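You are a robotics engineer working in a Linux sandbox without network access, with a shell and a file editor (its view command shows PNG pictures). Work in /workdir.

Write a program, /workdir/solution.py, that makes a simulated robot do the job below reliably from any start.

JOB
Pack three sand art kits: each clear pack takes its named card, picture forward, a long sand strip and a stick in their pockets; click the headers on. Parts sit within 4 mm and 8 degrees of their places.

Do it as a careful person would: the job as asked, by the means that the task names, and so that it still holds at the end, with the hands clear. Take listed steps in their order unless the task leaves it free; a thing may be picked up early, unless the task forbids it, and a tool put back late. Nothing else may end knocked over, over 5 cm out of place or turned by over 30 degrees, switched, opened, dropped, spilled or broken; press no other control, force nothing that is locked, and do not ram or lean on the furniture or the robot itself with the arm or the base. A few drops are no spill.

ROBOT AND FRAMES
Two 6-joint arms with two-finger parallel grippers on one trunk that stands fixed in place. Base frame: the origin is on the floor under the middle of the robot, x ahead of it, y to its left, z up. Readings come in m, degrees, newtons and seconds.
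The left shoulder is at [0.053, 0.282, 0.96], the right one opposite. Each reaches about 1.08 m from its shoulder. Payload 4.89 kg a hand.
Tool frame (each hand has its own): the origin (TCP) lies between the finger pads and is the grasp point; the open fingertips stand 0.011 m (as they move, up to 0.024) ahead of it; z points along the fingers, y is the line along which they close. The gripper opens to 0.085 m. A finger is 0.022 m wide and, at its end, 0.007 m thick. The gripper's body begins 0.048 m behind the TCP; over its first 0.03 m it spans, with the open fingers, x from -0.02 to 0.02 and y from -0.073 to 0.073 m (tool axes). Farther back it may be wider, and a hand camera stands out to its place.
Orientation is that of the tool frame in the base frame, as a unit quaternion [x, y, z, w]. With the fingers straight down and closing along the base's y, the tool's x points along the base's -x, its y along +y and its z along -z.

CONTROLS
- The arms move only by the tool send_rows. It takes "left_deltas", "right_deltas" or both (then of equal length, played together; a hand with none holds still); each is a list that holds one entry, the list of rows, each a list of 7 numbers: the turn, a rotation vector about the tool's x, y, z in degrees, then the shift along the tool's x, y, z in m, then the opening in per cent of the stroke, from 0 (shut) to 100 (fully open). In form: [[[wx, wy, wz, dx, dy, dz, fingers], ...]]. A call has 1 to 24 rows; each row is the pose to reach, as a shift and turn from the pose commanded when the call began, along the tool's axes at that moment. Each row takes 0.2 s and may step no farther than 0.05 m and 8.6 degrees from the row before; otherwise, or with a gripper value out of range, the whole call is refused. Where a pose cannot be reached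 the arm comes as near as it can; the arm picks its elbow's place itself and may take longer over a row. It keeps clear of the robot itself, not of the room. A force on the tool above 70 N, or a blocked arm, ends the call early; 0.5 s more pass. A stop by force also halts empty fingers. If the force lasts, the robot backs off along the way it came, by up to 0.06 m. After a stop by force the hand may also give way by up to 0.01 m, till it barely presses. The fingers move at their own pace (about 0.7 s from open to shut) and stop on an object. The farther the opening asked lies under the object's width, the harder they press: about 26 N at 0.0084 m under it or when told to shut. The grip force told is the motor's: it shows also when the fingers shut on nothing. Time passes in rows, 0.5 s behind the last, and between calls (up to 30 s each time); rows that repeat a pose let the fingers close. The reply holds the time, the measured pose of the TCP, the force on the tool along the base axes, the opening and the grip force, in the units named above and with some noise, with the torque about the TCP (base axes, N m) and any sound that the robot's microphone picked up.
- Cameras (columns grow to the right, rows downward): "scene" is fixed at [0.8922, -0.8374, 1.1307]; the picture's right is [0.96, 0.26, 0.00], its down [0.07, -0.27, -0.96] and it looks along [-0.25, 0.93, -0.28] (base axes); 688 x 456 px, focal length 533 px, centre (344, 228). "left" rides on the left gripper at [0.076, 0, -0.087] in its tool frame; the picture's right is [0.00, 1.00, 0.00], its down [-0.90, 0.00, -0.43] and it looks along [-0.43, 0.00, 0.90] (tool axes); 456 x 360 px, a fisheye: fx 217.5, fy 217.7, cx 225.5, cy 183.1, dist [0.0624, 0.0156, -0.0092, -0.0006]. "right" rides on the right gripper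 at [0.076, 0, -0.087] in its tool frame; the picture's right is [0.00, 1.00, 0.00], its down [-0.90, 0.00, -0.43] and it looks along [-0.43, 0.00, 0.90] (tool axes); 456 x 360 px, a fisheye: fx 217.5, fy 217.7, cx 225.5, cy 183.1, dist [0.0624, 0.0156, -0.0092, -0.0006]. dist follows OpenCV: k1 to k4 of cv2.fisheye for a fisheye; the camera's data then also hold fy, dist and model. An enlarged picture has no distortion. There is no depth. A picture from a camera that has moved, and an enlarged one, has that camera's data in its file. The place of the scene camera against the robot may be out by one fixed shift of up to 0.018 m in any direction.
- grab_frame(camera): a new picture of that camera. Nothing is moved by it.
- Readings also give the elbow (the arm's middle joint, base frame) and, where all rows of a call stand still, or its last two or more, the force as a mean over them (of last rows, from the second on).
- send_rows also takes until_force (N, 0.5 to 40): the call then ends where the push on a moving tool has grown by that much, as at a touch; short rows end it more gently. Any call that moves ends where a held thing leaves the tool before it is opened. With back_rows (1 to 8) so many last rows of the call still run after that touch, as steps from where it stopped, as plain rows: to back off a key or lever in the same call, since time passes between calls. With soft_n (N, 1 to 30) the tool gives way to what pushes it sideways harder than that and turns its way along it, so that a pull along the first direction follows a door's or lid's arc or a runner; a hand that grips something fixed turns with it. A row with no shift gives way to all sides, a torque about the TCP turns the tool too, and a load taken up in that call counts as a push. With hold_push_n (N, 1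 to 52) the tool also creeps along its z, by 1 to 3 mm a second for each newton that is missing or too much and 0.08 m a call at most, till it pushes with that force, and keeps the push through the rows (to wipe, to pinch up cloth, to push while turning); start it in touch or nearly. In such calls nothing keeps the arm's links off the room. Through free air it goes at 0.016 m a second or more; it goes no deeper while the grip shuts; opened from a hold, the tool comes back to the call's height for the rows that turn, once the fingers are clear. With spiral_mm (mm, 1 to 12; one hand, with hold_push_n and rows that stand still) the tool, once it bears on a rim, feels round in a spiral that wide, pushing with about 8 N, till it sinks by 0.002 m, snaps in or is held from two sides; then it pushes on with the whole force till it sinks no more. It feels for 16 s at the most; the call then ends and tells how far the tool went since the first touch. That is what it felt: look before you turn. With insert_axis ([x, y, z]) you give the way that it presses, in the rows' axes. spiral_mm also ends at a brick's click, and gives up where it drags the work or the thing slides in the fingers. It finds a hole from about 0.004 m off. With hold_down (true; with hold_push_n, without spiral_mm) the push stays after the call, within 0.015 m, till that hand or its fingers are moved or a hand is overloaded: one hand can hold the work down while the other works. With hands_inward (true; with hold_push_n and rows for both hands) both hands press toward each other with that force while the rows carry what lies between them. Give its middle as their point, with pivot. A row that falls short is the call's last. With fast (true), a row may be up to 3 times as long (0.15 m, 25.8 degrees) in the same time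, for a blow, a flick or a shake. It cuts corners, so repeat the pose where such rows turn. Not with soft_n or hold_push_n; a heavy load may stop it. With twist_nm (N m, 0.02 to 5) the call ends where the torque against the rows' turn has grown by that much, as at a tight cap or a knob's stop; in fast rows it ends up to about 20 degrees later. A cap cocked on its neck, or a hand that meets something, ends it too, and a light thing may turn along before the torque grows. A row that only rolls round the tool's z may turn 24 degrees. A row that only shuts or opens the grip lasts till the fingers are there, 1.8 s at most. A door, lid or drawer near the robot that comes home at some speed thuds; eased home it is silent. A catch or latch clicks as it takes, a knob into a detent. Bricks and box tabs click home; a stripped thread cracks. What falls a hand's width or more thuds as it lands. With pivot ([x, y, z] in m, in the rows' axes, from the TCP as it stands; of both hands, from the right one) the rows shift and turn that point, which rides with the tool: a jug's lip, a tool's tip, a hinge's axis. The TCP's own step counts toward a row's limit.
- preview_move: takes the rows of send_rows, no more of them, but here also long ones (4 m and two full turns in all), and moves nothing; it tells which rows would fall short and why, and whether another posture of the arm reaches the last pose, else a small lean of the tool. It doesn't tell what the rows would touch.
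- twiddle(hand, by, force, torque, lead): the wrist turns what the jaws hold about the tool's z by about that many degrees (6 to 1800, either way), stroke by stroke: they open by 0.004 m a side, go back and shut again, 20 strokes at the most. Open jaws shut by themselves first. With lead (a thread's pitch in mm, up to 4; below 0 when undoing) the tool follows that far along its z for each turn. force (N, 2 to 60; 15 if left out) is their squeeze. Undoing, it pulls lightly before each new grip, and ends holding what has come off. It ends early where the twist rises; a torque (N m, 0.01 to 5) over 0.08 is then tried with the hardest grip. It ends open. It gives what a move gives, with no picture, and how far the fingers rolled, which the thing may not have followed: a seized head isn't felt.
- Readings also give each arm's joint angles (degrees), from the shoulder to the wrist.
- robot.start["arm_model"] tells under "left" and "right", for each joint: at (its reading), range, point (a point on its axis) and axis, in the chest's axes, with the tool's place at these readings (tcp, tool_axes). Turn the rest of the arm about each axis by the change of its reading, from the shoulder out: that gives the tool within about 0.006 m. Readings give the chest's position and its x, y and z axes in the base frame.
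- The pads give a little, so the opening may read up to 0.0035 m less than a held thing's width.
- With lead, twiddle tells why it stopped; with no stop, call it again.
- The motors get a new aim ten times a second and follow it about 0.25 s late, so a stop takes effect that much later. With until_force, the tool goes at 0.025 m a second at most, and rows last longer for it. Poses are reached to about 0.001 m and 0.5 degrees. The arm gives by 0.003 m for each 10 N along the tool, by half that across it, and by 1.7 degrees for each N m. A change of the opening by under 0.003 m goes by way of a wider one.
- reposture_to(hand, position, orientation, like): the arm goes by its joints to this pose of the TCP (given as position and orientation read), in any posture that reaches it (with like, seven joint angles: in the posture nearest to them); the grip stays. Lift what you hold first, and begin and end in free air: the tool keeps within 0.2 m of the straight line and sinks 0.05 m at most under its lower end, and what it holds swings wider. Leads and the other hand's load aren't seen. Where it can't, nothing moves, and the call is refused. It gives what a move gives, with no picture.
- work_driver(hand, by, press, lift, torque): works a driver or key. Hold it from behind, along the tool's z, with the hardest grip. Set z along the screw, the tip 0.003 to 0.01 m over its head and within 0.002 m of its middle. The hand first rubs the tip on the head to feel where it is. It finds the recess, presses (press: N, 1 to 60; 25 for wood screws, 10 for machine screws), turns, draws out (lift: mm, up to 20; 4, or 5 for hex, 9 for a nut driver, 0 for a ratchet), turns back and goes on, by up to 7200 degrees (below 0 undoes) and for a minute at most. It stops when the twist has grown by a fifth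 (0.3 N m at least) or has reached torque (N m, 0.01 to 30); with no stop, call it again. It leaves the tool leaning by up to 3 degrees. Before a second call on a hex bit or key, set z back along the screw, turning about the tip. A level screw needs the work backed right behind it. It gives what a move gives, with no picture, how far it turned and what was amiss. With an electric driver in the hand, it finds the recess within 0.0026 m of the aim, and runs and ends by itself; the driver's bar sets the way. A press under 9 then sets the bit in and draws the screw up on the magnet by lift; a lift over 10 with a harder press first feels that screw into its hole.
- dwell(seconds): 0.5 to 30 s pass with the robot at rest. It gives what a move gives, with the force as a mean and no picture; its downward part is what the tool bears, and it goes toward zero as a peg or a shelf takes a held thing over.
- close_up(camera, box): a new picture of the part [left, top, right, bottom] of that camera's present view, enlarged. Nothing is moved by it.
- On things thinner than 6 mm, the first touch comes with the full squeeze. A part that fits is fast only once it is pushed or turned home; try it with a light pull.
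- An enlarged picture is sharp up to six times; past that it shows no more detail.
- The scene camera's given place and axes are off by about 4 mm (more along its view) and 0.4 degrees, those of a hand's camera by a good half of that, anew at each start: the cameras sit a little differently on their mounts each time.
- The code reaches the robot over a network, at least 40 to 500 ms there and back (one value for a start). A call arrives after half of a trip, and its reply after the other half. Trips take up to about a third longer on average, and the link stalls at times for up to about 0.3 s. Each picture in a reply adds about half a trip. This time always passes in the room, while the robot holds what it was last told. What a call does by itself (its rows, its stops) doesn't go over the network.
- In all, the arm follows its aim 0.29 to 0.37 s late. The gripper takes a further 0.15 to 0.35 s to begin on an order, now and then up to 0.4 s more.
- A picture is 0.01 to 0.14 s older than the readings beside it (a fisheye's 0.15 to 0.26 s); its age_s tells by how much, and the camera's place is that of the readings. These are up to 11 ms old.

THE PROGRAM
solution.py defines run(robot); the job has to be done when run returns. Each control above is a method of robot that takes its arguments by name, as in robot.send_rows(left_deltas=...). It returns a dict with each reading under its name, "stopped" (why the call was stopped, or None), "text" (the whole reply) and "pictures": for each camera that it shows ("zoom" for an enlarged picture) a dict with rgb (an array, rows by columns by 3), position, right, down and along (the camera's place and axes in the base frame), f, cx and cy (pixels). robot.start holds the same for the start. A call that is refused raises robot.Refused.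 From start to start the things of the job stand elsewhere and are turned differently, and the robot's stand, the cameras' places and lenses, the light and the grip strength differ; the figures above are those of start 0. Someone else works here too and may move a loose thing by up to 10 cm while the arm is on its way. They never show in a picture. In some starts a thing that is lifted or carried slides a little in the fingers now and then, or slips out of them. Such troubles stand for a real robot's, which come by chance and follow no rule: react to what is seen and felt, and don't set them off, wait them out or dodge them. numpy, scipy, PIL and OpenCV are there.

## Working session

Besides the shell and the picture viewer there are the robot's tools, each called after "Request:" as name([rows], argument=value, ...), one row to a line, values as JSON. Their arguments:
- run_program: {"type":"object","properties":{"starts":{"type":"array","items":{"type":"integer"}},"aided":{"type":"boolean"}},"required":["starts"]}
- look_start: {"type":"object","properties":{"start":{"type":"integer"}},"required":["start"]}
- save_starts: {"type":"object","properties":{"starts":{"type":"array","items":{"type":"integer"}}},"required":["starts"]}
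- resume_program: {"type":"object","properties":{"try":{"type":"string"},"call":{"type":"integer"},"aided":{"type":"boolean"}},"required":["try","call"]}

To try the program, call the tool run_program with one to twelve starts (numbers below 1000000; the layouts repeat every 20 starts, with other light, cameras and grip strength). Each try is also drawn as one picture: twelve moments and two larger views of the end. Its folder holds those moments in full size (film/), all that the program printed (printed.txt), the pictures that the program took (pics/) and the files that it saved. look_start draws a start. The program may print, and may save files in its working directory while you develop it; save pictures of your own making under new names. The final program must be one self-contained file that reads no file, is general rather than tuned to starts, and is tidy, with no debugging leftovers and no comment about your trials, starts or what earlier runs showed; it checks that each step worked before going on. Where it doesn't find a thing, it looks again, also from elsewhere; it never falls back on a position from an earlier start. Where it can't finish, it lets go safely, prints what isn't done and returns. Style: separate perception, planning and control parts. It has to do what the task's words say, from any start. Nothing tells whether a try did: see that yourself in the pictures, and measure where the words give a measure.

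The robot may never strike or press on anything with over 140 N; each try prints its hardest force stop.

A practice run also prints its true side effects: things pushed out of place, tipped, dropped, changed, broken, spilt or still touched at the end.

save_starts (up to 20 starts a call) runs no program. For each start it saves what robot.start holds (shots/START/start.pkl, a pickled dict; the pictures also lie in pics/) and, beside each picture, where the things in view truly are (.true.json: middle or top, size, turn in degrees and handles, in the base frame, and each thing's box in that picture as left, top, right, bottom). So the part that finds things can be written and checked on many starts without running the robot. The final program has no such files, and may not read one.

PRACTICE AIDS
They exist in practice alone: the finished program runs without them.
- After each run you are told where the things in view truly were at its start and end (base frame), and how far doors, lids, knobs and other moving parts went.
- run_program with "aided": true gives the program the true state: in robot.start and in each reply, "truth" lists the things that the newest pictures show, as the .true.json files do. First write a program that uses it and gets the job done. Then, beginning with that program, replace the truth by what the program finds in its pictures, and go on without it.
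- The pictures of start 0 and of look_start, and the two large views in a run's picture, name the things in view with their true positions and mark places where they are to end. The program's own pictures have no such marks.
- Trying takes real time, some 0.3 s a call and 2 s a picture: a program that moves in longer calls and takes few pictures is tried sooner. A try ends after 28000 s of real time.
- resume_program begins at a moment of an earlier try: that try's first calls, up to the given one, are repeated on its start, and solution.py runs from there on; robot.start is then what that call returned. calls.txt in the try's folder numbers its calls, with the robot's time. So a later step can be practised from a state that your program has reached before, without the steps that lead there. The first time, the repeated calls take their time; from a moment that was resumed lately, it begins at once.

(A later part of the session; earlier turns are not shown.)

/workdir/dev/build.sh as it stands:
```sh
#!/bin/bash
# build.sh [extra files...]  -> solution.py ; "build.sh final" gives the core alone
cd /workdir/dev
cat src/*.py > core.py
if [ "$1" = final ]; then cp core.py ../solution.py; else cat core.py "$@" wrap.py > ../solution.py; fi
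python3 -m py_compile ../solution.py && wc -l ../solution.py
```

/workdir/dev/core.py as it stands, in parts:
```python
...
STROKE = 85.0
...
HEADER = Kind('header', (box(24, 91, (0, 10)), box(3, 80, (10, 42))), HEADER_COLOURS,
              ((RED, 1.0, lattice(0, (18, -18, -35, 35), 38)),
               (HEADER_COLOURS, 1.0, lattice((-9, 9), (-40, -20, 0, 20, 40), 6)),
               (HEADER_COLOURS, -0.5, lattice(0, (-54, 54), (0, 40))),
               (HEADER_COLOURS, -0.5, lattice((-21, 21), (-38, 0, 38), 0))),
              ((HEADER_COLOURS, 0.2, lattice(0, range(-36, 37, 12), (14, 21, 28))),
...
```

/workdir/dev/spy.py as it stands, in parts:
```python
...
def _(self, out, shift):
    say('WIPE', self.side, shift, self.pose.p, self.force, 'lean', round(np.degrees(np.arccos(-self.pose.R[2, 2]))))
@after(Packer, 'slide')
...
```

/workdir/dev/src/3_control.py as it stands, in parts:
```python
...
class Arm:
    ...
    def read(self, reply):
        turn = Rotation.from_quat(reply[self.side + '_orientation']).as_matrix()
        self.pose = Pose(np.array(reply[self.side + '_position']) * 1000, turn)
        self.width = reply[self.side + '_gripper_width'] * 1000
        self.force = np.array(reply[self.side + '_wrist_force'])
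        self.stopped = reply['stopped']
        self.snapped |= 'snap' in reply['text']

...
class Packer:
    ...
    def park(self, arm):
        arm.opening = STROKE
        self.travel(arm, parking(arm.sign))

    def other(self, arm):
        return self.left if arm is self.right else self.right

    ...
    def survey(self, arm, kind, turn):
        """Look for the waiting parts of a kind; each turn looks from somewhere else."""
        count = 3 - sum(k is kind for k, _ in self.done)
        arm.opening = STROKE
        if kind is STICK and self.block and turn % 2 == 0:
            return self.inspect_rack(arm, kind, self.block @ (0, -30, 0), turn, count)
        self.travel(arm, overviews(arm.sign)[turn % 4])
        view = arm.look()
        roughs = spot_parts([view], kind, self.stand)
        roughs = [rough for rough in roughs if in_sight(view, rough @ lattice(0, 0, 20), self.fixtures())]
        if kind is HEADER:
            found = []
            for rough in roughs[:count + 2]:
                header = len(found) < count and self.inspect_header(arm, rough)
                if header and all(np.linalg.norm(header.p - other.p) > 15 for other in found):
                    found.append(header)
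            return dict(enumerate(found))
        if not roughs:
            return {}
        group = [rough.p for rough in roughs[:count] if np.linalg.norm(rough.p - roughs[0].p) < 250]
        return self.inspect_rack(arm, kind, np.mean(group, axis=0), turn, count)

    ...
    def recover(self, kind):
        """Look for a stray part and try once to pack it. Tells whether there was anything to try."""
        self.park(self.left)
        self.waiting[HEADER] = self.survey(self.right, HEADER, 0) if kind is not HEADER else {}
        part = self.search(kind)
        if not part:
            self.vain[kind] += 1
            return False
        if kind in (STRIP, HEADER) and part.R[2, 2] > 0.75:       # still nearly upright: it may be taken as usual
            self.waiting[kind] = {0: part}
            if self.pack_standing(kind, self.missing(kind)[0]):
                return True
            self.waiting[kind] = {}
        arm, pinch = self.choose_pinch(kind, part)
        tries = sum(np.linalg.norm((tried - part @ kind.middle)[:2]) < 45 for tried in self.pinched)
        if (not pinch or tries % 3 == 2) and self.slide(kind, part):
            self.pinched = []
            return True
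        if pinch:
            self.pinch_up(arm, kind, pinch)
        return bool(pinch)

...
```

```bash
cd /workdir; cat dev/wrap.py; cat dev/src/1_perception.py
```

```text
# ---------------------------------------------------------------- development wrapper
import pickle, time, traceback
DEVLOG = []
def plain(o, seen={}):
    if isinstance(o, View):
        if not hasattr(o, '_png'):
            o._png = cv2.imencode('.png', o.picture['rgb'])[1].tobytes()
        pic = {k: v for k, v in o.picture.items() if k != 'rgb'}
        ok = o.picture['rgb'].reshape(-1, 3).astype(float).sum(0)
        return {'_': 'View', 'png': o._png, 'pic': pic, 'tool': plain(o.tool), 'camera': plain(o.camera), 'balance': o.rgb.reshape(-1, 3).astype(float).sum(0) / ok}
    if isinstance(o, Pose): return {'_': 'Pose', 'p': o.p, 'R': o.R}
    if type(o).__name__ == 'Kind': return {'_': 'Kind', 'name': o.name}
    if isinstance(o, tuple) and hasattr(o, '_fields'): return tuple(plain(x) for x in o)
    if isinstance(o, (list, tuple)): return type(o)(plain(x) for x in o)
    if isinstance(o, dict): return {k: plain(v) for k, v in o.items()}
    if hasattr(o, '__dataclass_fields__'): return {'_': 'data', 'cls': type(o).__name__, 'f': {k: plain(getattr(o, k)) for k in o.__dataclass_fields__}}
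    if callable(o): return None
    return o
def note(name, *args, out=None):
    DEVLOG.append((name, plain(args), plain(out)))
def _spy(name):
    f = globals()[name]
    def g(*a, **k):
        args = plain(a)
        out = f(*a, **k)
        DEVLOG.append((name, args, plain(out)))
        return out
    globals()[name] = g
for _n in SPY:
    if _n in globals(): _spy(_n)
_run = run
def run(robot):
    try:
        _run(robot)
    except Exception:
        print(traceback.format_exc()[-1500:])
    finally:
        pickle.dump(DEVLOG, open('log.pkl', 'wb'))


# ======================================================================================
# Perception
# ======================================================================================


class View:
    """A picture with the pose of the hand and of the camera that took it."""

    def __init__(self, picture, tool, mount, balance):
        self.picture, self.tool, self.camera = picture, tool, tool @ mount
        self.rgb = (picture['rgb'] * balance).astype(np.float32)
        self.size = np.array(self.rgb.shape[1::-1])
        self.maps = {}

    def project(self, points):
        """Pixel indices (column, row) of points in the base frame."""
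        lens, local = self.picture, self.camera.inv() @ points
        if lens.get('model') == 'fisheye':
            radius = np.maximum(np.hypot(local[..., :1], local[..., 1:2]), 1e-9)
            angle = np.arctan2(radius, local[..., 2:])
            flat = local[..., :2] / radius * angle * np.polyval([*lens['dist'][::-1], 1], angle ** 2)
        else:
            flat = local[..., :2] / np.maximum(local[..., 2:], 1e-3)
        return flat * (lens['f'], lens.get('fy', lens['f'])) + (lens['cx'] - 0.5, lens['cy'] - 0.5)

    def square_around(self, points):
        """The smallest square of this picture that holds the points, as close_up takes it."""
        pixels = self.project(points)
        low, high = pixels.min(0), pixels.max(0)
        side = int(np.clip((high - low).max(), 76, self.size.min()))
        corner = np.clip((low + high - side) / 2, 0, self.size - side).astype(int)
        return [int(v) for v in (*corner, *(corner + side))]

    def holds(self, pixels):
        return ((pixels > 2) & (pixels < self.size - 3)).all(-1)

    def colour_map(self, test):
        if test not in self.maps:
            hsv = cv2.cvtColor(cv2.GaussianBlur(self.rgb / 255, (0, 0), 0.6), cv2.COLOR_RGB2HSV)
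            self.maps[test] = test(*cv2.split(hsv)).astype(np.float32)
        return self.maps[test]

    def share(self, test, points):
        """How well each of the points passes a colour test."""
        pixels = self.project(points)
        columns, rows = np.moveaxis(np.clip(pixels.round(), 0, self.size - 1).astype(int), -1, 0)
        return self.colour_map(test)[rows, columns] * self.holds(pixels)


def sample(image, pixels):
    return cv2.remap(image, pixels.astype(np.float32), None, cv2.INTER_LINEAR, borderMode=cv2.BORDER_REPLICATE)


def white_balance(view):
    """Gains that make the grey and white parts of a wide picture neutral."""
    pixels = view.picture['rgb'].reshape(-1, 3).astype(float)
    pixels = pixels[(pixels.min(1) > 70) & (pixels.max(1) < 245)]
    gains = np.ones(3)
    for limit in (0.25, 0.12, 0.08, 0.08):
        balanced = pixels * gains
        grey = pixels[np.ptp(balanced, axis=1) < limit * balanced.max(1)]
        if len(grey) > 500:
            gains = np.median(grey[:, 1:2] / grey, axis=0)
    return gains


def scan(views, probes, spots, yaws, least=0.45):
    """Rough poses, best first, at which a pattern of colour probes fits the views."""
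    test, _, points = probes[0]
    likely = spots[np.max([v.share(test, spots + points.mean(0)) for v in views], axis=0) > 0.2]
    found = []
    for yaw in yaws:
        turn = place(yaw=yaw)
        score = sum(weight * view.share(colour, likely[:, None] + turn @ offsets).mean(1)
                    for view in views for colour, weight, offsets in probes) / (2 * len(views))
        found += [(s - 1e-3 * abs(yaw), Pose(p, turn.R)) for s, p in zip(score[score > least], likely[score > least])]
    body = np.concatenate([offsets for _, weight, offsets in probes if weight > 0])
    claimed = [np.zeros(view.size[::-1], np.float32) for view in views]
    best = []
    for _, pose in sorted(found, key=lambda item: -item[0])[:4000]:
        pixels = [view.project(pose @ body) for view in views]
        if max(sample(mask, p[None]).mean() for mask, p in zip(claimed, pixels)) < 0.35:
            best.append(pose)
            for mask, p in zip(claimed, pixels):
                hull = cv2.convexHull(p.round().astype(np.int32))
                cv2.fillConvexPoly(mask, hull, 1)
                cv2.polylines(mask, [hull], True, 1, 1 + mask.shape[0] // 60)
    return best


def outline(boxes, eye, spacing):
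    """Points on the silhouette of boxes as seen from the eye, with their along and outward directions."""
    rows, axes = [], np.eye(3)
    for corners, along, (i, j) in itertools.product(boxes, range(3), lattice((0, 1), (0, 1), 0)[:, :2].astype(int)):
        a, b = (along + 1) % 3, (along + 2) % 3
        out_a, out_b = (2 * i - 1) * axes[a], (2 * j - 1) * axes[b]
        base = corners[i, a] * axes[a] + corners[j, b] * axes[b]
        if ((eye - base) @ out_a > 0) != ((eye - base) @ out_b > 0):
            low, high = corners[:, along]
            count = int(np.ceil((high - low) / spacing))
            rows += [(base + (low + (k + 0.5) / count * (high - low)) * axes[along], axes[along], out_a + out_b)
                     for k in range(count)]
    rows = np.array(rows)
    inner = np.any([pierces(eye, rows[:, 0] + 0.2 * rows[:, 2], corners) for corners in boxes], axis=0)
    return rows[~inner].transpose(1, 0, 2)


STEP = 0.5      # pixels between the samples of an edge profile


def edge_profiles(view, boxes, pose, pivot, colour, keep, span):
    """Edge strength across a model's outline, and how far the outline moves with each coordinate."""
    eye = pose.inv() @ view.camera.p
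    points, along, outward = outline(boxes, eye, 5 * np.linalg.norm(eye) / view.picture['f'])
    used = view.holds(view.project(pose @ points)) & keep(points)
    points, along, outward = points[used], along[used], outward[used]
    pixels = view.project(pose @ points)
    tangent = unit(view.project(pose @ (points + 0.1 * along)) - pixels)
    normal = tangent[:, ::-1] * (1, -1)
    normal *= np.sign(np.sum(normal * (view.project(pose @ (points + 0.1 * outward)) - pixels), 1, keepdims=True))
    motion = np.stack([np.sum(normal * (view.project(pose @ pivot @ place(*nudge) @ (points - pivot.p)) - pixels), 1)
                       for nudge in 0.01 * np.eye(6)], 1) / 0.01
    if not len(points):
        return np.zeros((0, 2 * span + 1)), np.zeros((0, 2 * span + 1)), motion
    across = pixels[:, None] + STEP * np.arange(-span, span + 1)[:, None] * normal[:, None]
    normal, tangent = normal[:, None], tangent[:, None]
    step = np.linalg.norm(sum(sample(view.rgb, across + normal + k * tangent) - sample(view.rgb, across - normal + k * tangent)
                              for k in (-1.5, 0, 1.5)), axis=-1) / 3
    merit = np.ones_like(step)
    if colour:
        tint = view.colour_map(colour)
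        merit = sample(tint, across - 2.2 * normal) * (1 - 0.75 * sample(tint, across + 2.2 * normal))
    return step, merit, motion


def search_edges(step, merit, motion, spans):
    """The change of pose within the spans that lays the most outline on edges."""
    strength = (merit * step / (step + 25)).astype(np.float32)
    rows, middle = np.arange(len(strength)), strength.shape[1] // 2
    cloud = np.random.default_rng(0).uniform(-1, 1, (3000, 6)) * spans
    cloud[0], best = 0, np.zeros(6)
    for scale in (1, 0.45, 0.2, 0.08):
        trials = np.clip(best + scale * cloud, -spans, spans)
        blur = max(0.6, 0.12 * scale * np.linalg.norm(motion * spans, axis=1).mean()) / STEP
        smooth = cv2.GaussianBlur(strength, (2 * int(3 * blur) + 1, 1), blur)
        columns = np.clip((trials @ motion.T / STEP).round().astype(int) + middle, 0, 2 * middle)
        best = trials[np.argmax(smooth[rows, columns].sum(1))]
    return best


def nearest_edges(step, merit):
    """For each profile the offset in pixels of the edge near its middle, and how much that edge counts."""
    rows, middle = np.arange(len(step)), step.shape[1] // 2
    offsets = STEP * np.arange(-middle, middle + 1)
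    peak = (step >= np.roll(step, 1, 1)) & (step > np.roll(step, -1, 1))
    peak[:, [0, 1, -2, -1]] = False
    worth = peak * merit * step / (step + 25)
    column = np.clip(np.argmax(worth * np.exp(-offsets ** 2 / 12), 1), 2, 2 * middle - 2)
    before, top, after = (step[rows, column + k] for k in (-2, 0, 2))
    bend = np.minimum(before - 2 * top + after, -1e-3)
    return offsets[column] + STEP * np.clip((before - after) / bend, -1, 1), worth[rows, column]


def fit(views, boxes, guess, spans, colour=None, keep=lambda points: np.ones(len(points), bool)):
    """Lay the outline of a model on the edges in the views.

    spans tells how far each coordinate of the guess may be off, in the guess's own frame; keep picks
    the outline points that are in sight. Gives the pose and the share of the outline that lies on edges.
    """
    spans, change = np.array(spans, float), np.zeros(6)
    points = outline(boxes, guess.inv() @ views[0].camera.p, 2)[0]
    pivot = Pose(points[keep(points)].mean(0))
    for reach in (1, 0.3, 0, 0, 0):
        pose = guess @ pivot @ place(*change) @ pivot.inv()
        span = 9
        if reach:
            motion = np.concatenate([edge_profiles(v, boxes, pose, pivot, None, keep, 1)[2] for v in views])
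            span += int(min(np.max(np.abs(motion) @ spans, initial=0) * reach, 150) / STEP)
        profiles = [edge_profiles(v, boxes, pose, pivot, colour, keep, span) for v in views]
        step, merit, motion = map(np.concatenate, zip(*profiles))
        if len(step) < 8:
            return guess, 0.0
        if reach:
            change += search_edges(step, merit, motion, spans * reach)
            continue
        offsets, worth = nearest_edges(step, merit)
        scaled, update = motion * spans, np.zeros(6)
        for _ in range(4):
            weights = worth / (1 + (offsets - scaled @ update) ** 2)
            update = np.linalg.solve(scaled.T * weights @ scaled + 6 * np.eye(6),
                                     scaled.T * weights @ offsets - 6 * change / np.maximum(spans, 1e-9))
        change += update * spans
    support = np.mean((worth > 0.15) & (np.abs(offsets - scaled @ update) < 1.6))
    return guess @ pivot @ place(*change) @ pivot.inv(), float(support)


def camera_mount(view, width):
    """Where the camera really sits on the hand, from the open finger pads in its picture; None if unclear."""
    pads = [box(22, sorted((side * width / 2, side * (width / 2 + 7))), (-26, 11)) for side in (1, -1)]
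    tool, support = fit([view], pads, view.tool, (6, 6, 6, 0, 0, 0), keep=lambda p: (p[:, 2] < 7) | (abs(p[:, 0]) < 7))
    return tool.inv() @ view.camera if support > 0.55 else None


def spot_stand(views):
    """Rough poses of the stand, anywhere within the arms' reach."""
    spots = lattice(np.arange(450, 1100, 7), np.arange(-600, 600, 7), np.arange(700, 900, 14))
    return scan(views, STAND_PROBES, spots, range(-18, 19, 6))


def measure_stand(view, rough):
    fits = (fit([view], LABELS, rough @ place(yaw=turn), (22, 14, 22, 0, 0, 4), NOT_WOOD) for turn in (0, -6, 6, -12, 12))
    return next((stand for stand, support in fits if support > 0.7), None)


def spot_parts(views, kind, stand, centre=(780, 0), reach=(340, 700), spacing=4):
    """Rough poses of the parts of a kind that wait on the counter about the centre."""
    xs, ys = (np.arange(c - r, c + r, spacing) for c, r in zip(centre, reach))
    yaw = stand.coords()[5]
    yaws = {HEADER: range(-90, 90, 10), CARD: (yaw - 15, yaw, yaw + 15)}.get(kind, (yaw,))
    return scan(views, kind.probes, lattice(xs, ys, stand.p[2] - STAND_HEIGHT + kind.foot), yaws)


def measure_parts(views, kind, roughs):
    """The exact poses of the cards, strips or sticks in a rack that the views bear out, the clearest first."""
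    fits = [fit(views, kind.boxes, rough, kind.play, kind.colour, lambda p: p[:, 2] >= 24) for rough in roughs[:8]]

    def distinct(a, b):     # neither the same place nor the same line of sight
        rays = [[unit((pose @ (0, 0, 0.7 * kind.height) - view.camera.p)[:2]) for pose in (a, b)] for view in views]
        return np.linalg.norm(a.p - b.p) > 12 and all(np.linalg.norm(p - q) > 0.01 for p, q in rays)

    found = []
    for pose, support in sorted(fits, key=lambda item: -item[1]):
        if support > 0.55 and all(distinct(pose, other) for other in found):
            found.append(pose)
    return found


def in_sight(view, points, blockers):
    """For each point whether none of the blockers (pose, box) hides it."""
    hidden = [pierces(pose.inv() @ view.camera.p, pose.inv() @ points, corners, 1) for pose, corners in blockers]
    return ~np.any(hidden, axis=0)


def measure_header(view, rough, blockers):
    """The exact pose of a header that stands on the counter near a rough find; None if none does."""
    nearby = np.arange(-45, 46, 3)
    fits = []
    for guess in (rough, *scan([view], HEADER.probes, rough.p + lattice(nearby, nearby, 0), range(-90, 90, 6))[:2]):
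        def keep(points):
            return in_sight(view, guess @ points, blockers)
        if keep(outline(HEADER.boxes, guess.inv() @ view.camera.p, 3)[0]).mean() > 0.45:
            fits.append(fit([view], HEADER.boxes, guess, HEADER.play, HEADER.colour, keep))
    seen, support = max(fits, key=lambda item: item[1], default=(None, 0))
    return seen if support > 0.65 else None


def tumbled(kind, count, rng):
    """Turns that a fallen part may have: most lie at rest, some lean or stand."""
    def mostly_none(spread):
        return rng.uniform(-spread, spread, count) * (rng.random(count) < 0.4)
    angles = np.c_[rng.uniform(0, 360, count), kind.rest * (rng.random(count) < 0.8) + mostly_none(90), mostly_none(90)]
    return Rotation.from_euler('ZYZ', angles, degrees=True)


def spot_fallen(views, kind, centre, reach, doubt, counter):
    """Rough poses, best first, of the parts of a kind that lie or lean in any way about the centre."""
    rng, spacing = np.random.default_rng(0), 2 if kind is STICK else 3
    sides = np.arange(-reach, reach, spacing)
    spots = centre + lattice(sides, sides, np.arange(-15, 1.5 * reach, spacing))
    spots = spots[sum(view.share(kind.marks[0][0], spots) for view in views) > 0.6 * len(views)]
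    if not len(spots):
        return []

    def scores(places, turns):
        axes = turns.as_matrix().transpose(0, 2, 1)
        sunk = counter - places[:, 2] - ((kind.points(2) - kind.middle) @ axes)[..., 2].min(1)
        return sum(weight * view.share(test, places[:, None] + (points - kind.middle) @ axes).mean(1)
                   for view in views for test, weight, points in kind.marks) / len(views) - ramp(sunk, 4, 30)

    places, turns = rng.choice(spots, 25000), tumbled(kind, 25000, rng)
    best = np.argsort(-scores(places, turns))[:150]
    for step in np.geomspace(7, 0.3, 14):       # each guess climbs on by itself, with 30 tries a step
        parents = np.repeat(best, 30)
        jolts = step * rng.normal(size=(len(parents), 6)) * rng.random((len(parents), 1))
        jolts[::30] = 0
        places, turns = places[parents] + jolts[:, :3], Rotation.from_rotvec(2 * jolts[:, 3:], degrees=True) * turns[parents]
        score = scores(places, turns)
        best = 30 * np.arange(len(best)) + score.reshape(-1, 30).argmax(1)
    found = []
    for k in sorted(best, key=lambda k: -score[k]):
        if score[k] > kind.clear - doubt and all(np.linalg.norm(places[k] - pose @ kind.middle) > 0.4 * kind.height for pose in found):
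            found.append(Pose(places[k], turns[k].as_matrix()) @ Pose(-kind.middle))
    return found


def levelled(kind, part):
    """The pose of a fallen part, made to lie exactly level where it nearly does."""
    yaw, pitch, spin = Rotation.from_matrix(part.R).as_euler('ZYZ', degrees=True)
    if abs(pitch - kind.rest) < (2.5 if kind is CARD else 5):
        pitch = kind.rest
    if kind is STICK or abs(spin - 90 * round(spin / 90)) < (2.5 if kind is CARD else 12):
        spin = 0 if kind is STICK else 90 * round(spin / 90)
    turn = Rotation.from_euler('ZYZ', (yaw, pitch, spin), degrees=True).as_matrix()
    return Pose(part @ kind.middle, turn) @ Pose(-kind.middle)


def measure_fallen(views, kind, rough):
    """The exact pose of a fallen part near a rough find; None if the views do not bear it out."""
    spans = (3, 3, 1, 4, 4, 0) if kind is STICK else (4, 4, 4, 5, 8, 8)
    seen, support = fit(views, kind.boxes, rough, spans, EITHER_FACE if kind is CARD else kind.colour)
    return levelled(kind, seen) if support > (0.35 if kind is STRIP else 0.45) else None


def ink(view, corner, across, down, cells):
    """How dark the print is in each cell of a flat patch, with zero mean and unit length."""
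    fine = 10 * np.array(cells)
    a, b = np.meshgrid(*((np.arange(n) + 0.5) / n for n in fine))
    patch = sample(view.rgb, view.project(corner + a[..., None] * across + b[..., None] * down))[..., :2].sum(-1)
    paper = cv2.morphologyEx(patch, cv2.MORPH_CLOSE, np.ones((15, 15), np.uint8))
    cell = cv2.resize(1 - patch / np.maximum(paper, 1), cells, interpolation=cv2.INTER_AREA).ravel()
    return unit(cell - cell.mean())


def label_ink(view, stand, offset):
    return ink(view, stand @ (-9.7, offset + 27, 0), stand.R @ (0, -54, 0), stand.R @ (-15, 0, 0), (18, 4))


def card_ink(view, card):
    return ink(view, card @ (-0.5, 34, 113), card.R @ (0, -68, 0), card.R @ (0, 0, -87), (8, 10))


def likeness(seen, known):
    """How well the ink seen matches each of the known prints, up to 1."""
    digits = {name: np.array(list(text), float) for name, text in known.items()}
    return {name: seen @ unit(d - d.mean()) for name, d in digits.items()}


def name_prints(inks, known):
    """A different name for each print, from the known ones; None unless every match is clear."""
    match = [likeness(seen, known) for seen in inks]
    names = [max(scores, key=scores.get) for scores in match]
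    clear = all(scores[name] > 0.5 for scores, name in zip(match, names))
    return names if clear and len(set(names)) == len(names) else None


def read_card(views, card):
    """The name of a card that may be turned any way, and its pose the right way round; None if unclear."""
    readings = []
    for view in views:
        seen, _ = fit([view], CARD.boxes, card, (4, 3, 5, 3, 4, 2), EITHER_FACE)
        for yaw, roll in itertools.product((0, 180), repeat=2):
            turn = Pose(CARD.middle) @ place(roll=roll, yaw=yaw) @ Pose(-CARD.middle)
            if ((seen @ turn).inv() @ view.camera.p)[0] < 0:
                readings += [(match, name, card @ turn) for name, match in likeness(card_ink(view, seen @ turn), CARD_PRINTS).items()]
    match, name, card = max(readings, key=lambda reading: reading[0])
    return (name, card) if match > 0.5 else None


def measure_pack(view, pack):
    """From above: the pack's place across its slot, by the white back boards' top edge; None if unclear."""
    boards = [BACK_BOARD + (0, y, 0) for y in PACK_OFFSETS]
    seen, support = fit([view], boards, pack, (10, 0, 0, 0, 0, 0.6), NOT_WOOD,
                        lambda p: (p[:, 2] == 0) & (p[:, 0] == BACK_BOARD[1, 0]))
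    return seen if support > 0.15 else None


def measure_across(view, kind, part):
    """From the holding hand: a held part's pose, put right in the direction in which the fingers close."""
    spans = {HEADER: (2, 0, 0, 0, 0, 1.5), CARD: (1.5, 0, 0, 0, 1, 0)}.get(kind, (1.5, 0, 0, 0, 0, 0))
    boxes = (STRIP_PILLOWS,) if kind is STRIP else kind.boxes
    seen, support = fit([view], boxes, part, spans, kind.colour, lambda p: p[:, 2] < 0.55 * kind.height)
    return seen if support > 0.2 else part


def measure_rim(view, pack):
    """From the front: the pack's place along its slot and its height; None if unclear."""
    seen, support = fit([view], [RIM + (0, y, 0) for y in PACK_OFFSETS], pack, (1.5, 4, 3, 0.3, 0, 0), pale)
    return seen if support > 0.3 else None


def measure_along(view, kind, part):
    """From the front: a held part's pose, put right in the plane of the finger pads; None if it is not there."""
    seen, support = fit([view], kind.boxes, part, (0, 12, 14, 12, 0, 0), kind.colour,
                        lambda p: p[:, 2] < kind.height - kind.bite - 6)
    if support < 0.3:
        return None
    if kind in (STRIP, STICK):      # their outlines tell little of their height: see where the foot's colour ends
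        heights = np.arange(-38, 38, 0.25)
        shares = view.share(PINK if kind is STRIP else BAMBOO, seen @ lattice(0, 0, heights))
        rise = np.correlate(shares, np.repeat((-1, 1), 32)) / 32
        seen = seen @ place(z=heights[32 + np.argmax(rise)] - 0.9) if rise.max() > 0.3 else None
    return seen


def best_line(view, test, pose, line, direction):
    """The greatest share of a colour along a line of points that may be a little off in one direction."""
    shifts = np.arange(-3.5, 3.6, 0.25)[:, None, None] * direction
    return view.share(test, pose @ (line + shifts)).mean(1).max()


def is_in_place(front, above, kind, seat):
    """Whether a part shows at its place in a pack."""
    if kind is CARD:
        return best_line(above, PACKED_LIME, seat, lattice(0, range(-30, 31, 3), kind.height), (1, 0, 0)) > 0.6
    if kind is STRIP:
        return np.mean([front.share(test, seat @ points).mean() for test, weight, points in kind.probes if weight > 0]) > 0.5
    if kind is STICK:
        return best_line(front, PACKED_BAMBOO, seat, lattice(0, 0, range(45, 80, 3)), (0, 1, 0)) > 0.6
    seen, support = fit([front], kind.boxes, seat, (0, 4, 6, 6, 0, 0), kind.colour)
    return support > 0.4 and near(seen, seat, 2.5, 1.5)


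def sticks_out(front, kind, seat):
    """Whether the top of a part shows over the rim."""
    over_rim = lattice(0, 0, np.arange(1.5, 4, 0.5) - kind.pocket[2] + 10 * (kind is HEADER))
    return best_line(front, PURPLE if kind is STRIP else kind.colour, seat, over_rim, (0, 1, 0)) > 0.5
```

```bash
cd /workdir; sed -n 95,122p runs/028_start308/said.txt | cut -c1-240; ls runs/028_start308 | head; grep -n "" runs/028_start308/calls.txt | awk -F' ' '$0 ~ / 8[45][0-9]\./' | head -20 | cut -c1-200
```

```text
792   take right True off [-0.5  2.3  3.1] 1.7 [-0.5  2.2  1.6]
802 HAND OVER True
821   lined (0, 0) [-0.1 -0.3  3.2 -0.1 -0.1 -0.3] slid [-0.6 -1.5  1.5 -0.4  0.1 -0. ] pack [-4.2 -0.3]
824   sink 9.0 9.1 [0.  0.7 0. ] x 4.9
829   sink 91.5 91.7 [ 1.7  0.  -0.5] x 4.7
836   sure card 2
836 RESULT card recovered wall 983
844     ! right [ 645.2 -112.5  969.8] 84.9 right hand out of reach, approached as far as the arm can: row 10 (row 10: the arm would meet the other arm; short by 0.034 m and 
844     short right [ 645.2 -112.5  969.8  179.9   38.1  144.7] [ 645.6 -115.8  903.1 -180.    39.5  145. ]
845     ! right [ 645.4 -113.2  969.4] 84.9 right hand out of reach, approached as far as the arm can: row 1 (row 1: the arm would meet the other arm; short by 0.015 m and 6.
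845     short right [ 645.4 -113.2  969.4  179.9   38.6  144.4] [ 639.  -265.8  903.1 -180.    39.5 -150. ]
845 survey strip 0 {0: [821.0, -194.0, 1.0], 1: [762.0, -195.0, 2.0]}
845 choose strip 0 0 [762, -195, 763, 0, 0, 2]
845 choose strip 0 0 [762, -195, 763, 0, 0, 2]
847     ! left [636.5 -83.1 913.1] 85.2 left hand out of reach, approached as far as the arm can: row 1 (row 1: the arm would meet the other arm; short by 0.028 m and 0.0
847     short left [636.5 -83.1 913.1 180.   65.4 180. ] [ 590.4  400.  1116.5  180.    12.5  180. ]
847 choose strip 0 0 [762, -195, 763, 0, 0, 2]
850     ! right [ 664.4 -110.3  980.3] 28.6 stops so far: 1, the hardest at 84 N | stopped in row 8 (right hand): the force on the tool passed its limit at 84 N (the readings
850     short right [ 664.4 -110.3  980.3 -174.7   31.4  170.9] [ 761.7 -196.8  990.  -180.     5.   -87.9]
850   FETCH FAILED
851     ! right [ 651.  -154.   998.2] 85.1 stops so far: 2, the hardest at 84 N | stopped in row 4 (left hand): the force on the tool passed its limit at 84 N (the readings 
851     short right [ 651.  -154.   998.2 -174.2   31.3  167.8] [ 590.4 -400.  1116.5  180.    12.5  180. ]
852     ! left [ 631.4 -133.3  973.7] 85.2 left hand out of reach, approached as far as the arm can: row 2 (row 2: the arm would meet the other arm; short by 0.029 m and 0.0
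852     short left [ 631.4 -133.3  973.7  158.9   68.7  168.7] [ 689.9   14.4 1062.8  180.    -7.5  180. ]
852   TRUTH [('long sand strip', [-54, -209, 12], -90.0, 0), ('long sand strip', [6, -209, 12], -90.0, 0)]
855     ! right [ 602.8 -231.2 1141.9] 85.1 stops so far: 2, the hardest at 84 N
855     short right [ 602.8 -231.2 1141.9  179.    19.7 -177.7] [ 598.4 -230.  1142.2  180.    20.5  180. ]
858     ! right [ 639.1 -139.6 1005.3] 85.1 right hand out of reach, approached as far as the arm can: row 8 (row 8: the arm would meet the other arm; short by 0.013 m and 3.
calls.txt
film
film.png
log.pkl
pics
printed.txt
said.txt
solution.py
350:350 840.4 s send_rows
351:351 840.6 s grab_frame
352:352 843.8 s send_rows
353:353 844.0 s close_up
354:354 845.2 s send_rows
355:355 845.4 s close_up
356:356 847.3 s send_rows
357:357 849.6 s send_rows
358:358 851.0 s send_rows
359:359 852.2 s send_rows
360:360 852.4 s grab_frame
361:361 854.8 s send_rows
362:362 855.0 s grab_frame
363:363 857.7 s send_rows
364:364 858.0 s close_up
365:365 859.1 s send_rows
366:366 859.3 s close_up
```

```bash
cd /workdir; python3 - <<'E'
import re
p='dev/src/3_control.py'; s=open(p).read()
s=s.replace("""        count = 3 - sum(k is kind for k, _ in self.done)
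        arm.opening = STROKE
""","""        count = 3 - sum(k is kind for k, _ in self.done)
        self.park(self.other(arm))
        arm.opening = STROKE
""")
s=s.replace("""        self.park(self.left)
        self.waiting[HEADER] = self.survey""","""        self.waiting[HEADER] = self.survey""")
open(p,'w').write(s)
p='dev/spy.py'; s=open(p).read()
s=s.replace("np.arccos(-self.pose.R[2, 2])","np.arccos(min(1, -self.pose.R[2, 2]))")
open(p,'w').write(s)
E
dev/rep3.sh 028 | cut -c1-230
```

```text
300 
  drop card0 -> [10,305,37] y-90 t5 STANDING short nh ns card0 SNone S[18,-3,34] PN noslide S[18,-3,34] PN noslide S[14,-6,33] PN noslide S[18,-3,34] PN noslide S[18,-3,34] PN noslide LOST -> [17,-3,37] y0 t90 
  drop card1 -> [133,101,-26] y-2 t90 S[133,101,-26] Pl16 id1 HO ok RECOVERED short nh card2 -> [-49,383,37] y-90 t2 STANDING ok RECOVERED 
  drop strip0 -> [5,184,-19] y120 t90 S[3,184,-19] Pl1 HO ok RECOVERED 
  drop strip1 -> [97,-27,-19] y-45 t98 S[98,-25,-20] Pl19 HO ok RECOVERED short 
  drop strip2 -> [68,-210,11] y-90 t4 STANDING ok RECOVERED short 
  drop stick0 -> [-119,-269,-786] y-85 t90 
  drop stick1 -> [-46,-294,-26] y-75 t90 S[-44,-294,-25] Pr6 HO ok RECOVERED 
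  drop stick2 -> [69,-89,-26] y21 t90 S[69,-89,-26] Pl23 short nh S[69,-87,-26] Pl27 short nh S[69,-86,-26] Pl23 wipe S[85,-85,-27] Pl8 short nh S[87,-85,-26] Pl15 HO ok RECOVERED 
  drop header0 -> [76,-95,-19] y38 t108 S[76,-95,-20] Pl10 wipe S[97,-132,-19] Pl10 miss S[97,-132,-19] Pl21 HO ok RECOVERED 
  drop header1 -> [123,-292,-6] y-117 t0 STANDING ok RECOVERED 
  drop header2 -> [289,-100,-19] y84 t108 S[290,-100,-20] PN noslide LOST 
301 
  drop card0 -> [3,299,38] y-90 t5 STANDING ok RECOVERED short 
  drop card1 short -> [59,232,38] y-90 t5 STANDING ok RECOVERED 
  drop card2 -> [154,178,-21] y-87 t86 S[153,178,-21] Pl1 id2 HO ok RECOVERED short -> [-54,-210,12] y-90 t0 -> [6,-210,12] y-90 t0 -> [66,-210,12] y-90 t0 STANDING 
  drop strip0 S[65,-210,9] short nh strip0 S[128,-62,-20] Pl14 HO ok RECOVERED 
  drop strip1 -> [60,120,-23] y13 t90 -> [89,-150,-23] y-14 t90 S[88,-151,-25] Pr2 HO ok RECOVERED SNone SNone LOST short nh stick0 -> [-54,-254,23] y-93 t4 STANDING ok RECOVERED 
  drop stick1 -> [33,-315,-25] y-168 t90 S[33,-318,-28] Pr8 HO ok RECOVERED 
  drop stick2 -> [63,-265,34] y-93 t19 SNone SNone LOST 
  drop header0 -> [3,-361,-5] y-24 t0 STANDING ok RECOVERED 
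  drop header1 -> [266,-119,-18] y-40 t108 SNone SNone LOST 
  drop header2 -> [127,-325,-5] y82 t0 STANDING short nh header2 S[162,-328,-19] Pr30 HO ok RECOVERED 
303 
  drop card0 -> [10,306,37] y-90 t5 STANDING ok RECOVERED short -> [59,228,37] y-90 t3 STANDING 
  drop card1 S[57,228,37] Pl50 short nh S[67,226,46] Pl39 id1 nh miss nh miss nh miss HOfail putback S[26,227,-4] Pl10 noslide id1 HO ok RECOVERED 
  drop card2 -> [-46,378,37] y-90 t5 STANDING ok RECOVERED 
  drop strip0 -> [101,-213,-16] y89 t90 S[100,-211,-18] Pr46 miss S[100,-213,-17] Pr46 miss S[100,-212,-17] Pr46 noslide miss S[100,-212,-17] Pr46 miss S[100,-211,-18] Pr46 miss S[100,-211,-18] Pr46 noslide miss LOST 
  drop strip1 -> [5,-209,11] y-90 t5 STANDING ok RECOVERED short 
  drop strip2 -> [87,-109,7] y-90 t2 S[86,-110,6] ok RECOVERED short 
  drop stick0 -> [-44,-378,-786] y11 t90 
  drop stick1 -> [6,-248,22] y-151 t5 STANDING ok RECOVERED 
  drop stick2 -> [71,-89,-26] y29 t90 S[71,-90,-27] Pr8 HO ok RECOVERED 
  drop header0 -> [89,-144,-7] y60 t154 S[89,-145,-8] PN wipe S[98,-136,-20] Pr7 miss S[98,-136,-20] Pr7 HO ok RECOVERED 
  drop header1 -> [89,-4,-3] y89 t5 S[89,-5,-3] ok RECOVERED 
  drop header2 -> [140,-225,-6] y86 t0 STANDING ok RECOVERED 
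304 
  drop card0 -> [70,173,30] y-92 t17 SNone SNone LOST short nh card1 -> [57,222,37] y-90 t5 STANDING short putback S[63,222,51] Pl47 short idNone putback S[107,87,-26] Pl41 short nh S[111,107,-26] PN wipe S[127,82,-26] PN noslide 
  drop card2 -> [-46,384,37] y-90 t5 STANDING ok RECOVERED 
  drop strip0 -> [-56,-210,11] y-90 t4 STANDING ok RECOVERED 
  drop strip1 -> [4,-210,11] y-90 t5 STANDING ok RECOVERED short 
  drop strip2 -> [66,-217,20] y-90 t16 S[65,-217,21] ok RECOVERED short 
  drop stick0 -> [-52,-254,22] y-90 t3 -> [8,-229,31] y-89 t34 STANDING short nh stick0 S[8,-228,32] Pr22 HO ok RECOVERED short nh stick1 -> [-53,-255,22] y-90 t5 STANDING ok RECOVERED 
  drop stick2 -> [63,-249,22] y-84 t7 STANDING ok RECOVERED 
  drop header0 -> [129,80,-18] y108 t108 S[129,80,-17] PN wipe short S[118,100,-17] PN noslide LOST -> [118,99,-18] y108 t108 
  drop header1 -> [69,-313,-6] y-129 t0 STANDING ok RECOVERED 
  drop header2 -> [205,-235,-17] y155 t107 S[205,-235,-17] PN noslide LOST 
307 
  drop card0 -> [70,171,31] y-93 t16 SNone SNone LOST 
  drop card1 -> [108,152,-23] y-86 t90 -> [40,212,-2] y-46 t88 S[40,212,-4] Pl4 id1 HO ok RECOVERED 
  drop card2 -> [69,-99,-10] y-89 t74 S[69,-98,-9] PN noslide LOST 
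  drop strip0 -> [-63,300,-18] y8 t90 SNone SNone LOST 
  drop strip1 -> [152,-138,-22] y52 t90 S[151,-141,-18] PN noslide LOST 
  drop strip2 -> [66,-210,12] y-90 t0 STANDING ok RECOVERED short 
  drop stick0 -> [-52,-254,23] y-90 t3 -> [4,-232,33] y-89 t29 STANDING ok RECOVERED 
  drop stick1 -> [4,-231,33] y-88 t31 -> [43,-167,-25] y-89 t90 S[42,-167,-24] PN noslide LOST SNone SNone LOST 
  drop header0 -> [-77,-98,-5] y120 t0 STANDING ok RECOVERED 
  drop header1 -> [186,-392,-16] y-16 t108 S[186,-392,-17] Pr17 HO ok RECOVERED 
  drop header2 -> [101,-371,-5] y118 t0 STANDING ok RECOVERED 
308 
  drop card0 -> [149,180,-21] y-91 t86 S[149,179,-21] Pl5 miss S[149,179,-21] Pl13 id0 HO ok RECOVERED 
  drop card1 -> [71,171,-6] y-75 t76 S[70,170,-6] Pl22 id1 HO ok RECOVERED 
  drop card2 -> [37,327,-10] y-91 t104 S[37,326,-9] Pl4 id2 HO ok RECOVERED short -> [-54,-209,12] y-90 t0 -> [6,-209,12] y-90 t0 short S[-54,-210,8] 
  drop strip0 S[6,-210,11] ok RECOVERED 
  drop strip1 -> [113,-208,-11] y62 t71 -> [67,-104,-23] y-94 t90 S[114,-208,-14] PN noslide LOST SNone SNone LOST 
  drop stick0 -> [85,97,-25] y4 t90 S[84,96,-23] Pl9 short HO ok RECOVERED 
  drop stick1 -> [61,2,-10] y79 t70 S[60,2,-8] Pr18 miss S[60,2,-9] Pr18 miss S[61,1,-9] Pr18 S[61,2,-9] Pr18 miss S[61,1,-9] Pr18 miss S[62,1,-10] PN LOST 
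  drop stick2 -> [62,-122,-19] y38 t83 S[63,-125,-22] Pr11 HO ok RECOVERED 
  drop header0 -> [-14,-378,-18] y18 t108 S[-15,-378,-20] Pr6 HO ok RECOVERED 
  drop header1 -> [278,27,-17] y-36 t108 S[278,26,-17] PN noslide LOST 
  drop header2 -> [410,-118,-1] y-42 t0 STANDING SNone S[410,-118,-3] PN noslide S[398,-123,-4] PN noslide short SNone LOST 
312 
  drop card0 -> [17,263,48] y-92 t26 SNone S[16,264,48] PN S[34,224,41] Pl36 nh miss S[-9,215,-13] Pl3 id0 HO ok RECOVERED 
  drop card1 -> [39,190,-2] y-92 t90 S[39,190,-2] Pl1 id1 HO ok RECOVERED 
  drop card2 -> [-54,383,38] y-90 t5 short STANDING ok RECOVERED 
  drop strip0 -> [101,-136,-23] y-15 t90 S[101,-134,-26] Pr2 HO ok RECOVERED 
  drop strip1 -> [65,-170,-23] y-82 t90 S[63,-171,-26] PN noslide LOST short nh strip2 -> [67,-210,12] y-90 t0 STANDING ok RECOVERED short 
  drop stick0 -> [56,-176,-19] y-87 t90 SNone S[56,-177,-21] PN noslide SNone LOST 
  drop stick1 -> [-36,-240,-1] y67 t90 S[-38,-241,-2] Pr7 HO ok RECOVERED 
  drop stick2 -> [64,-255,23] y-67 t8 STANDING short ok RECOVERED 
  drop header0 -> [-580,-150,-745] y-54 t98 
  drop header1 -> [82,-242,19] y51 t0 S[82,-243,18] ok RECOVERED 
  drop header2 -> [-586,-157,-747] y-34 t108 -> [95,-420,-5] y-115 t0 
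315 short 
  drop card0 -> [-18,248,-12] y-95 t90 S[-18,248,-12] Pl16 short nh S[-21,247,-12] Pl12 short nh S[-22,244,-13] Pl27 , line 1783, in _
    say('WIPE', self.side, shift, self.pose.p, self.force, 'lean', round(np.degrees(np.arccos(-self.pose.R[2, 2]))))
                                                                   ~~~~~^^^^^^^^^^^^^^^^^^^^^^^^^^^^^^^^^^^^^^^^^^^
ValueError: cannot convert float NaN to integer
```

```bash
cd /workdir; dev/build.sh spy.py
```

```text
1832 ../solution.py
```

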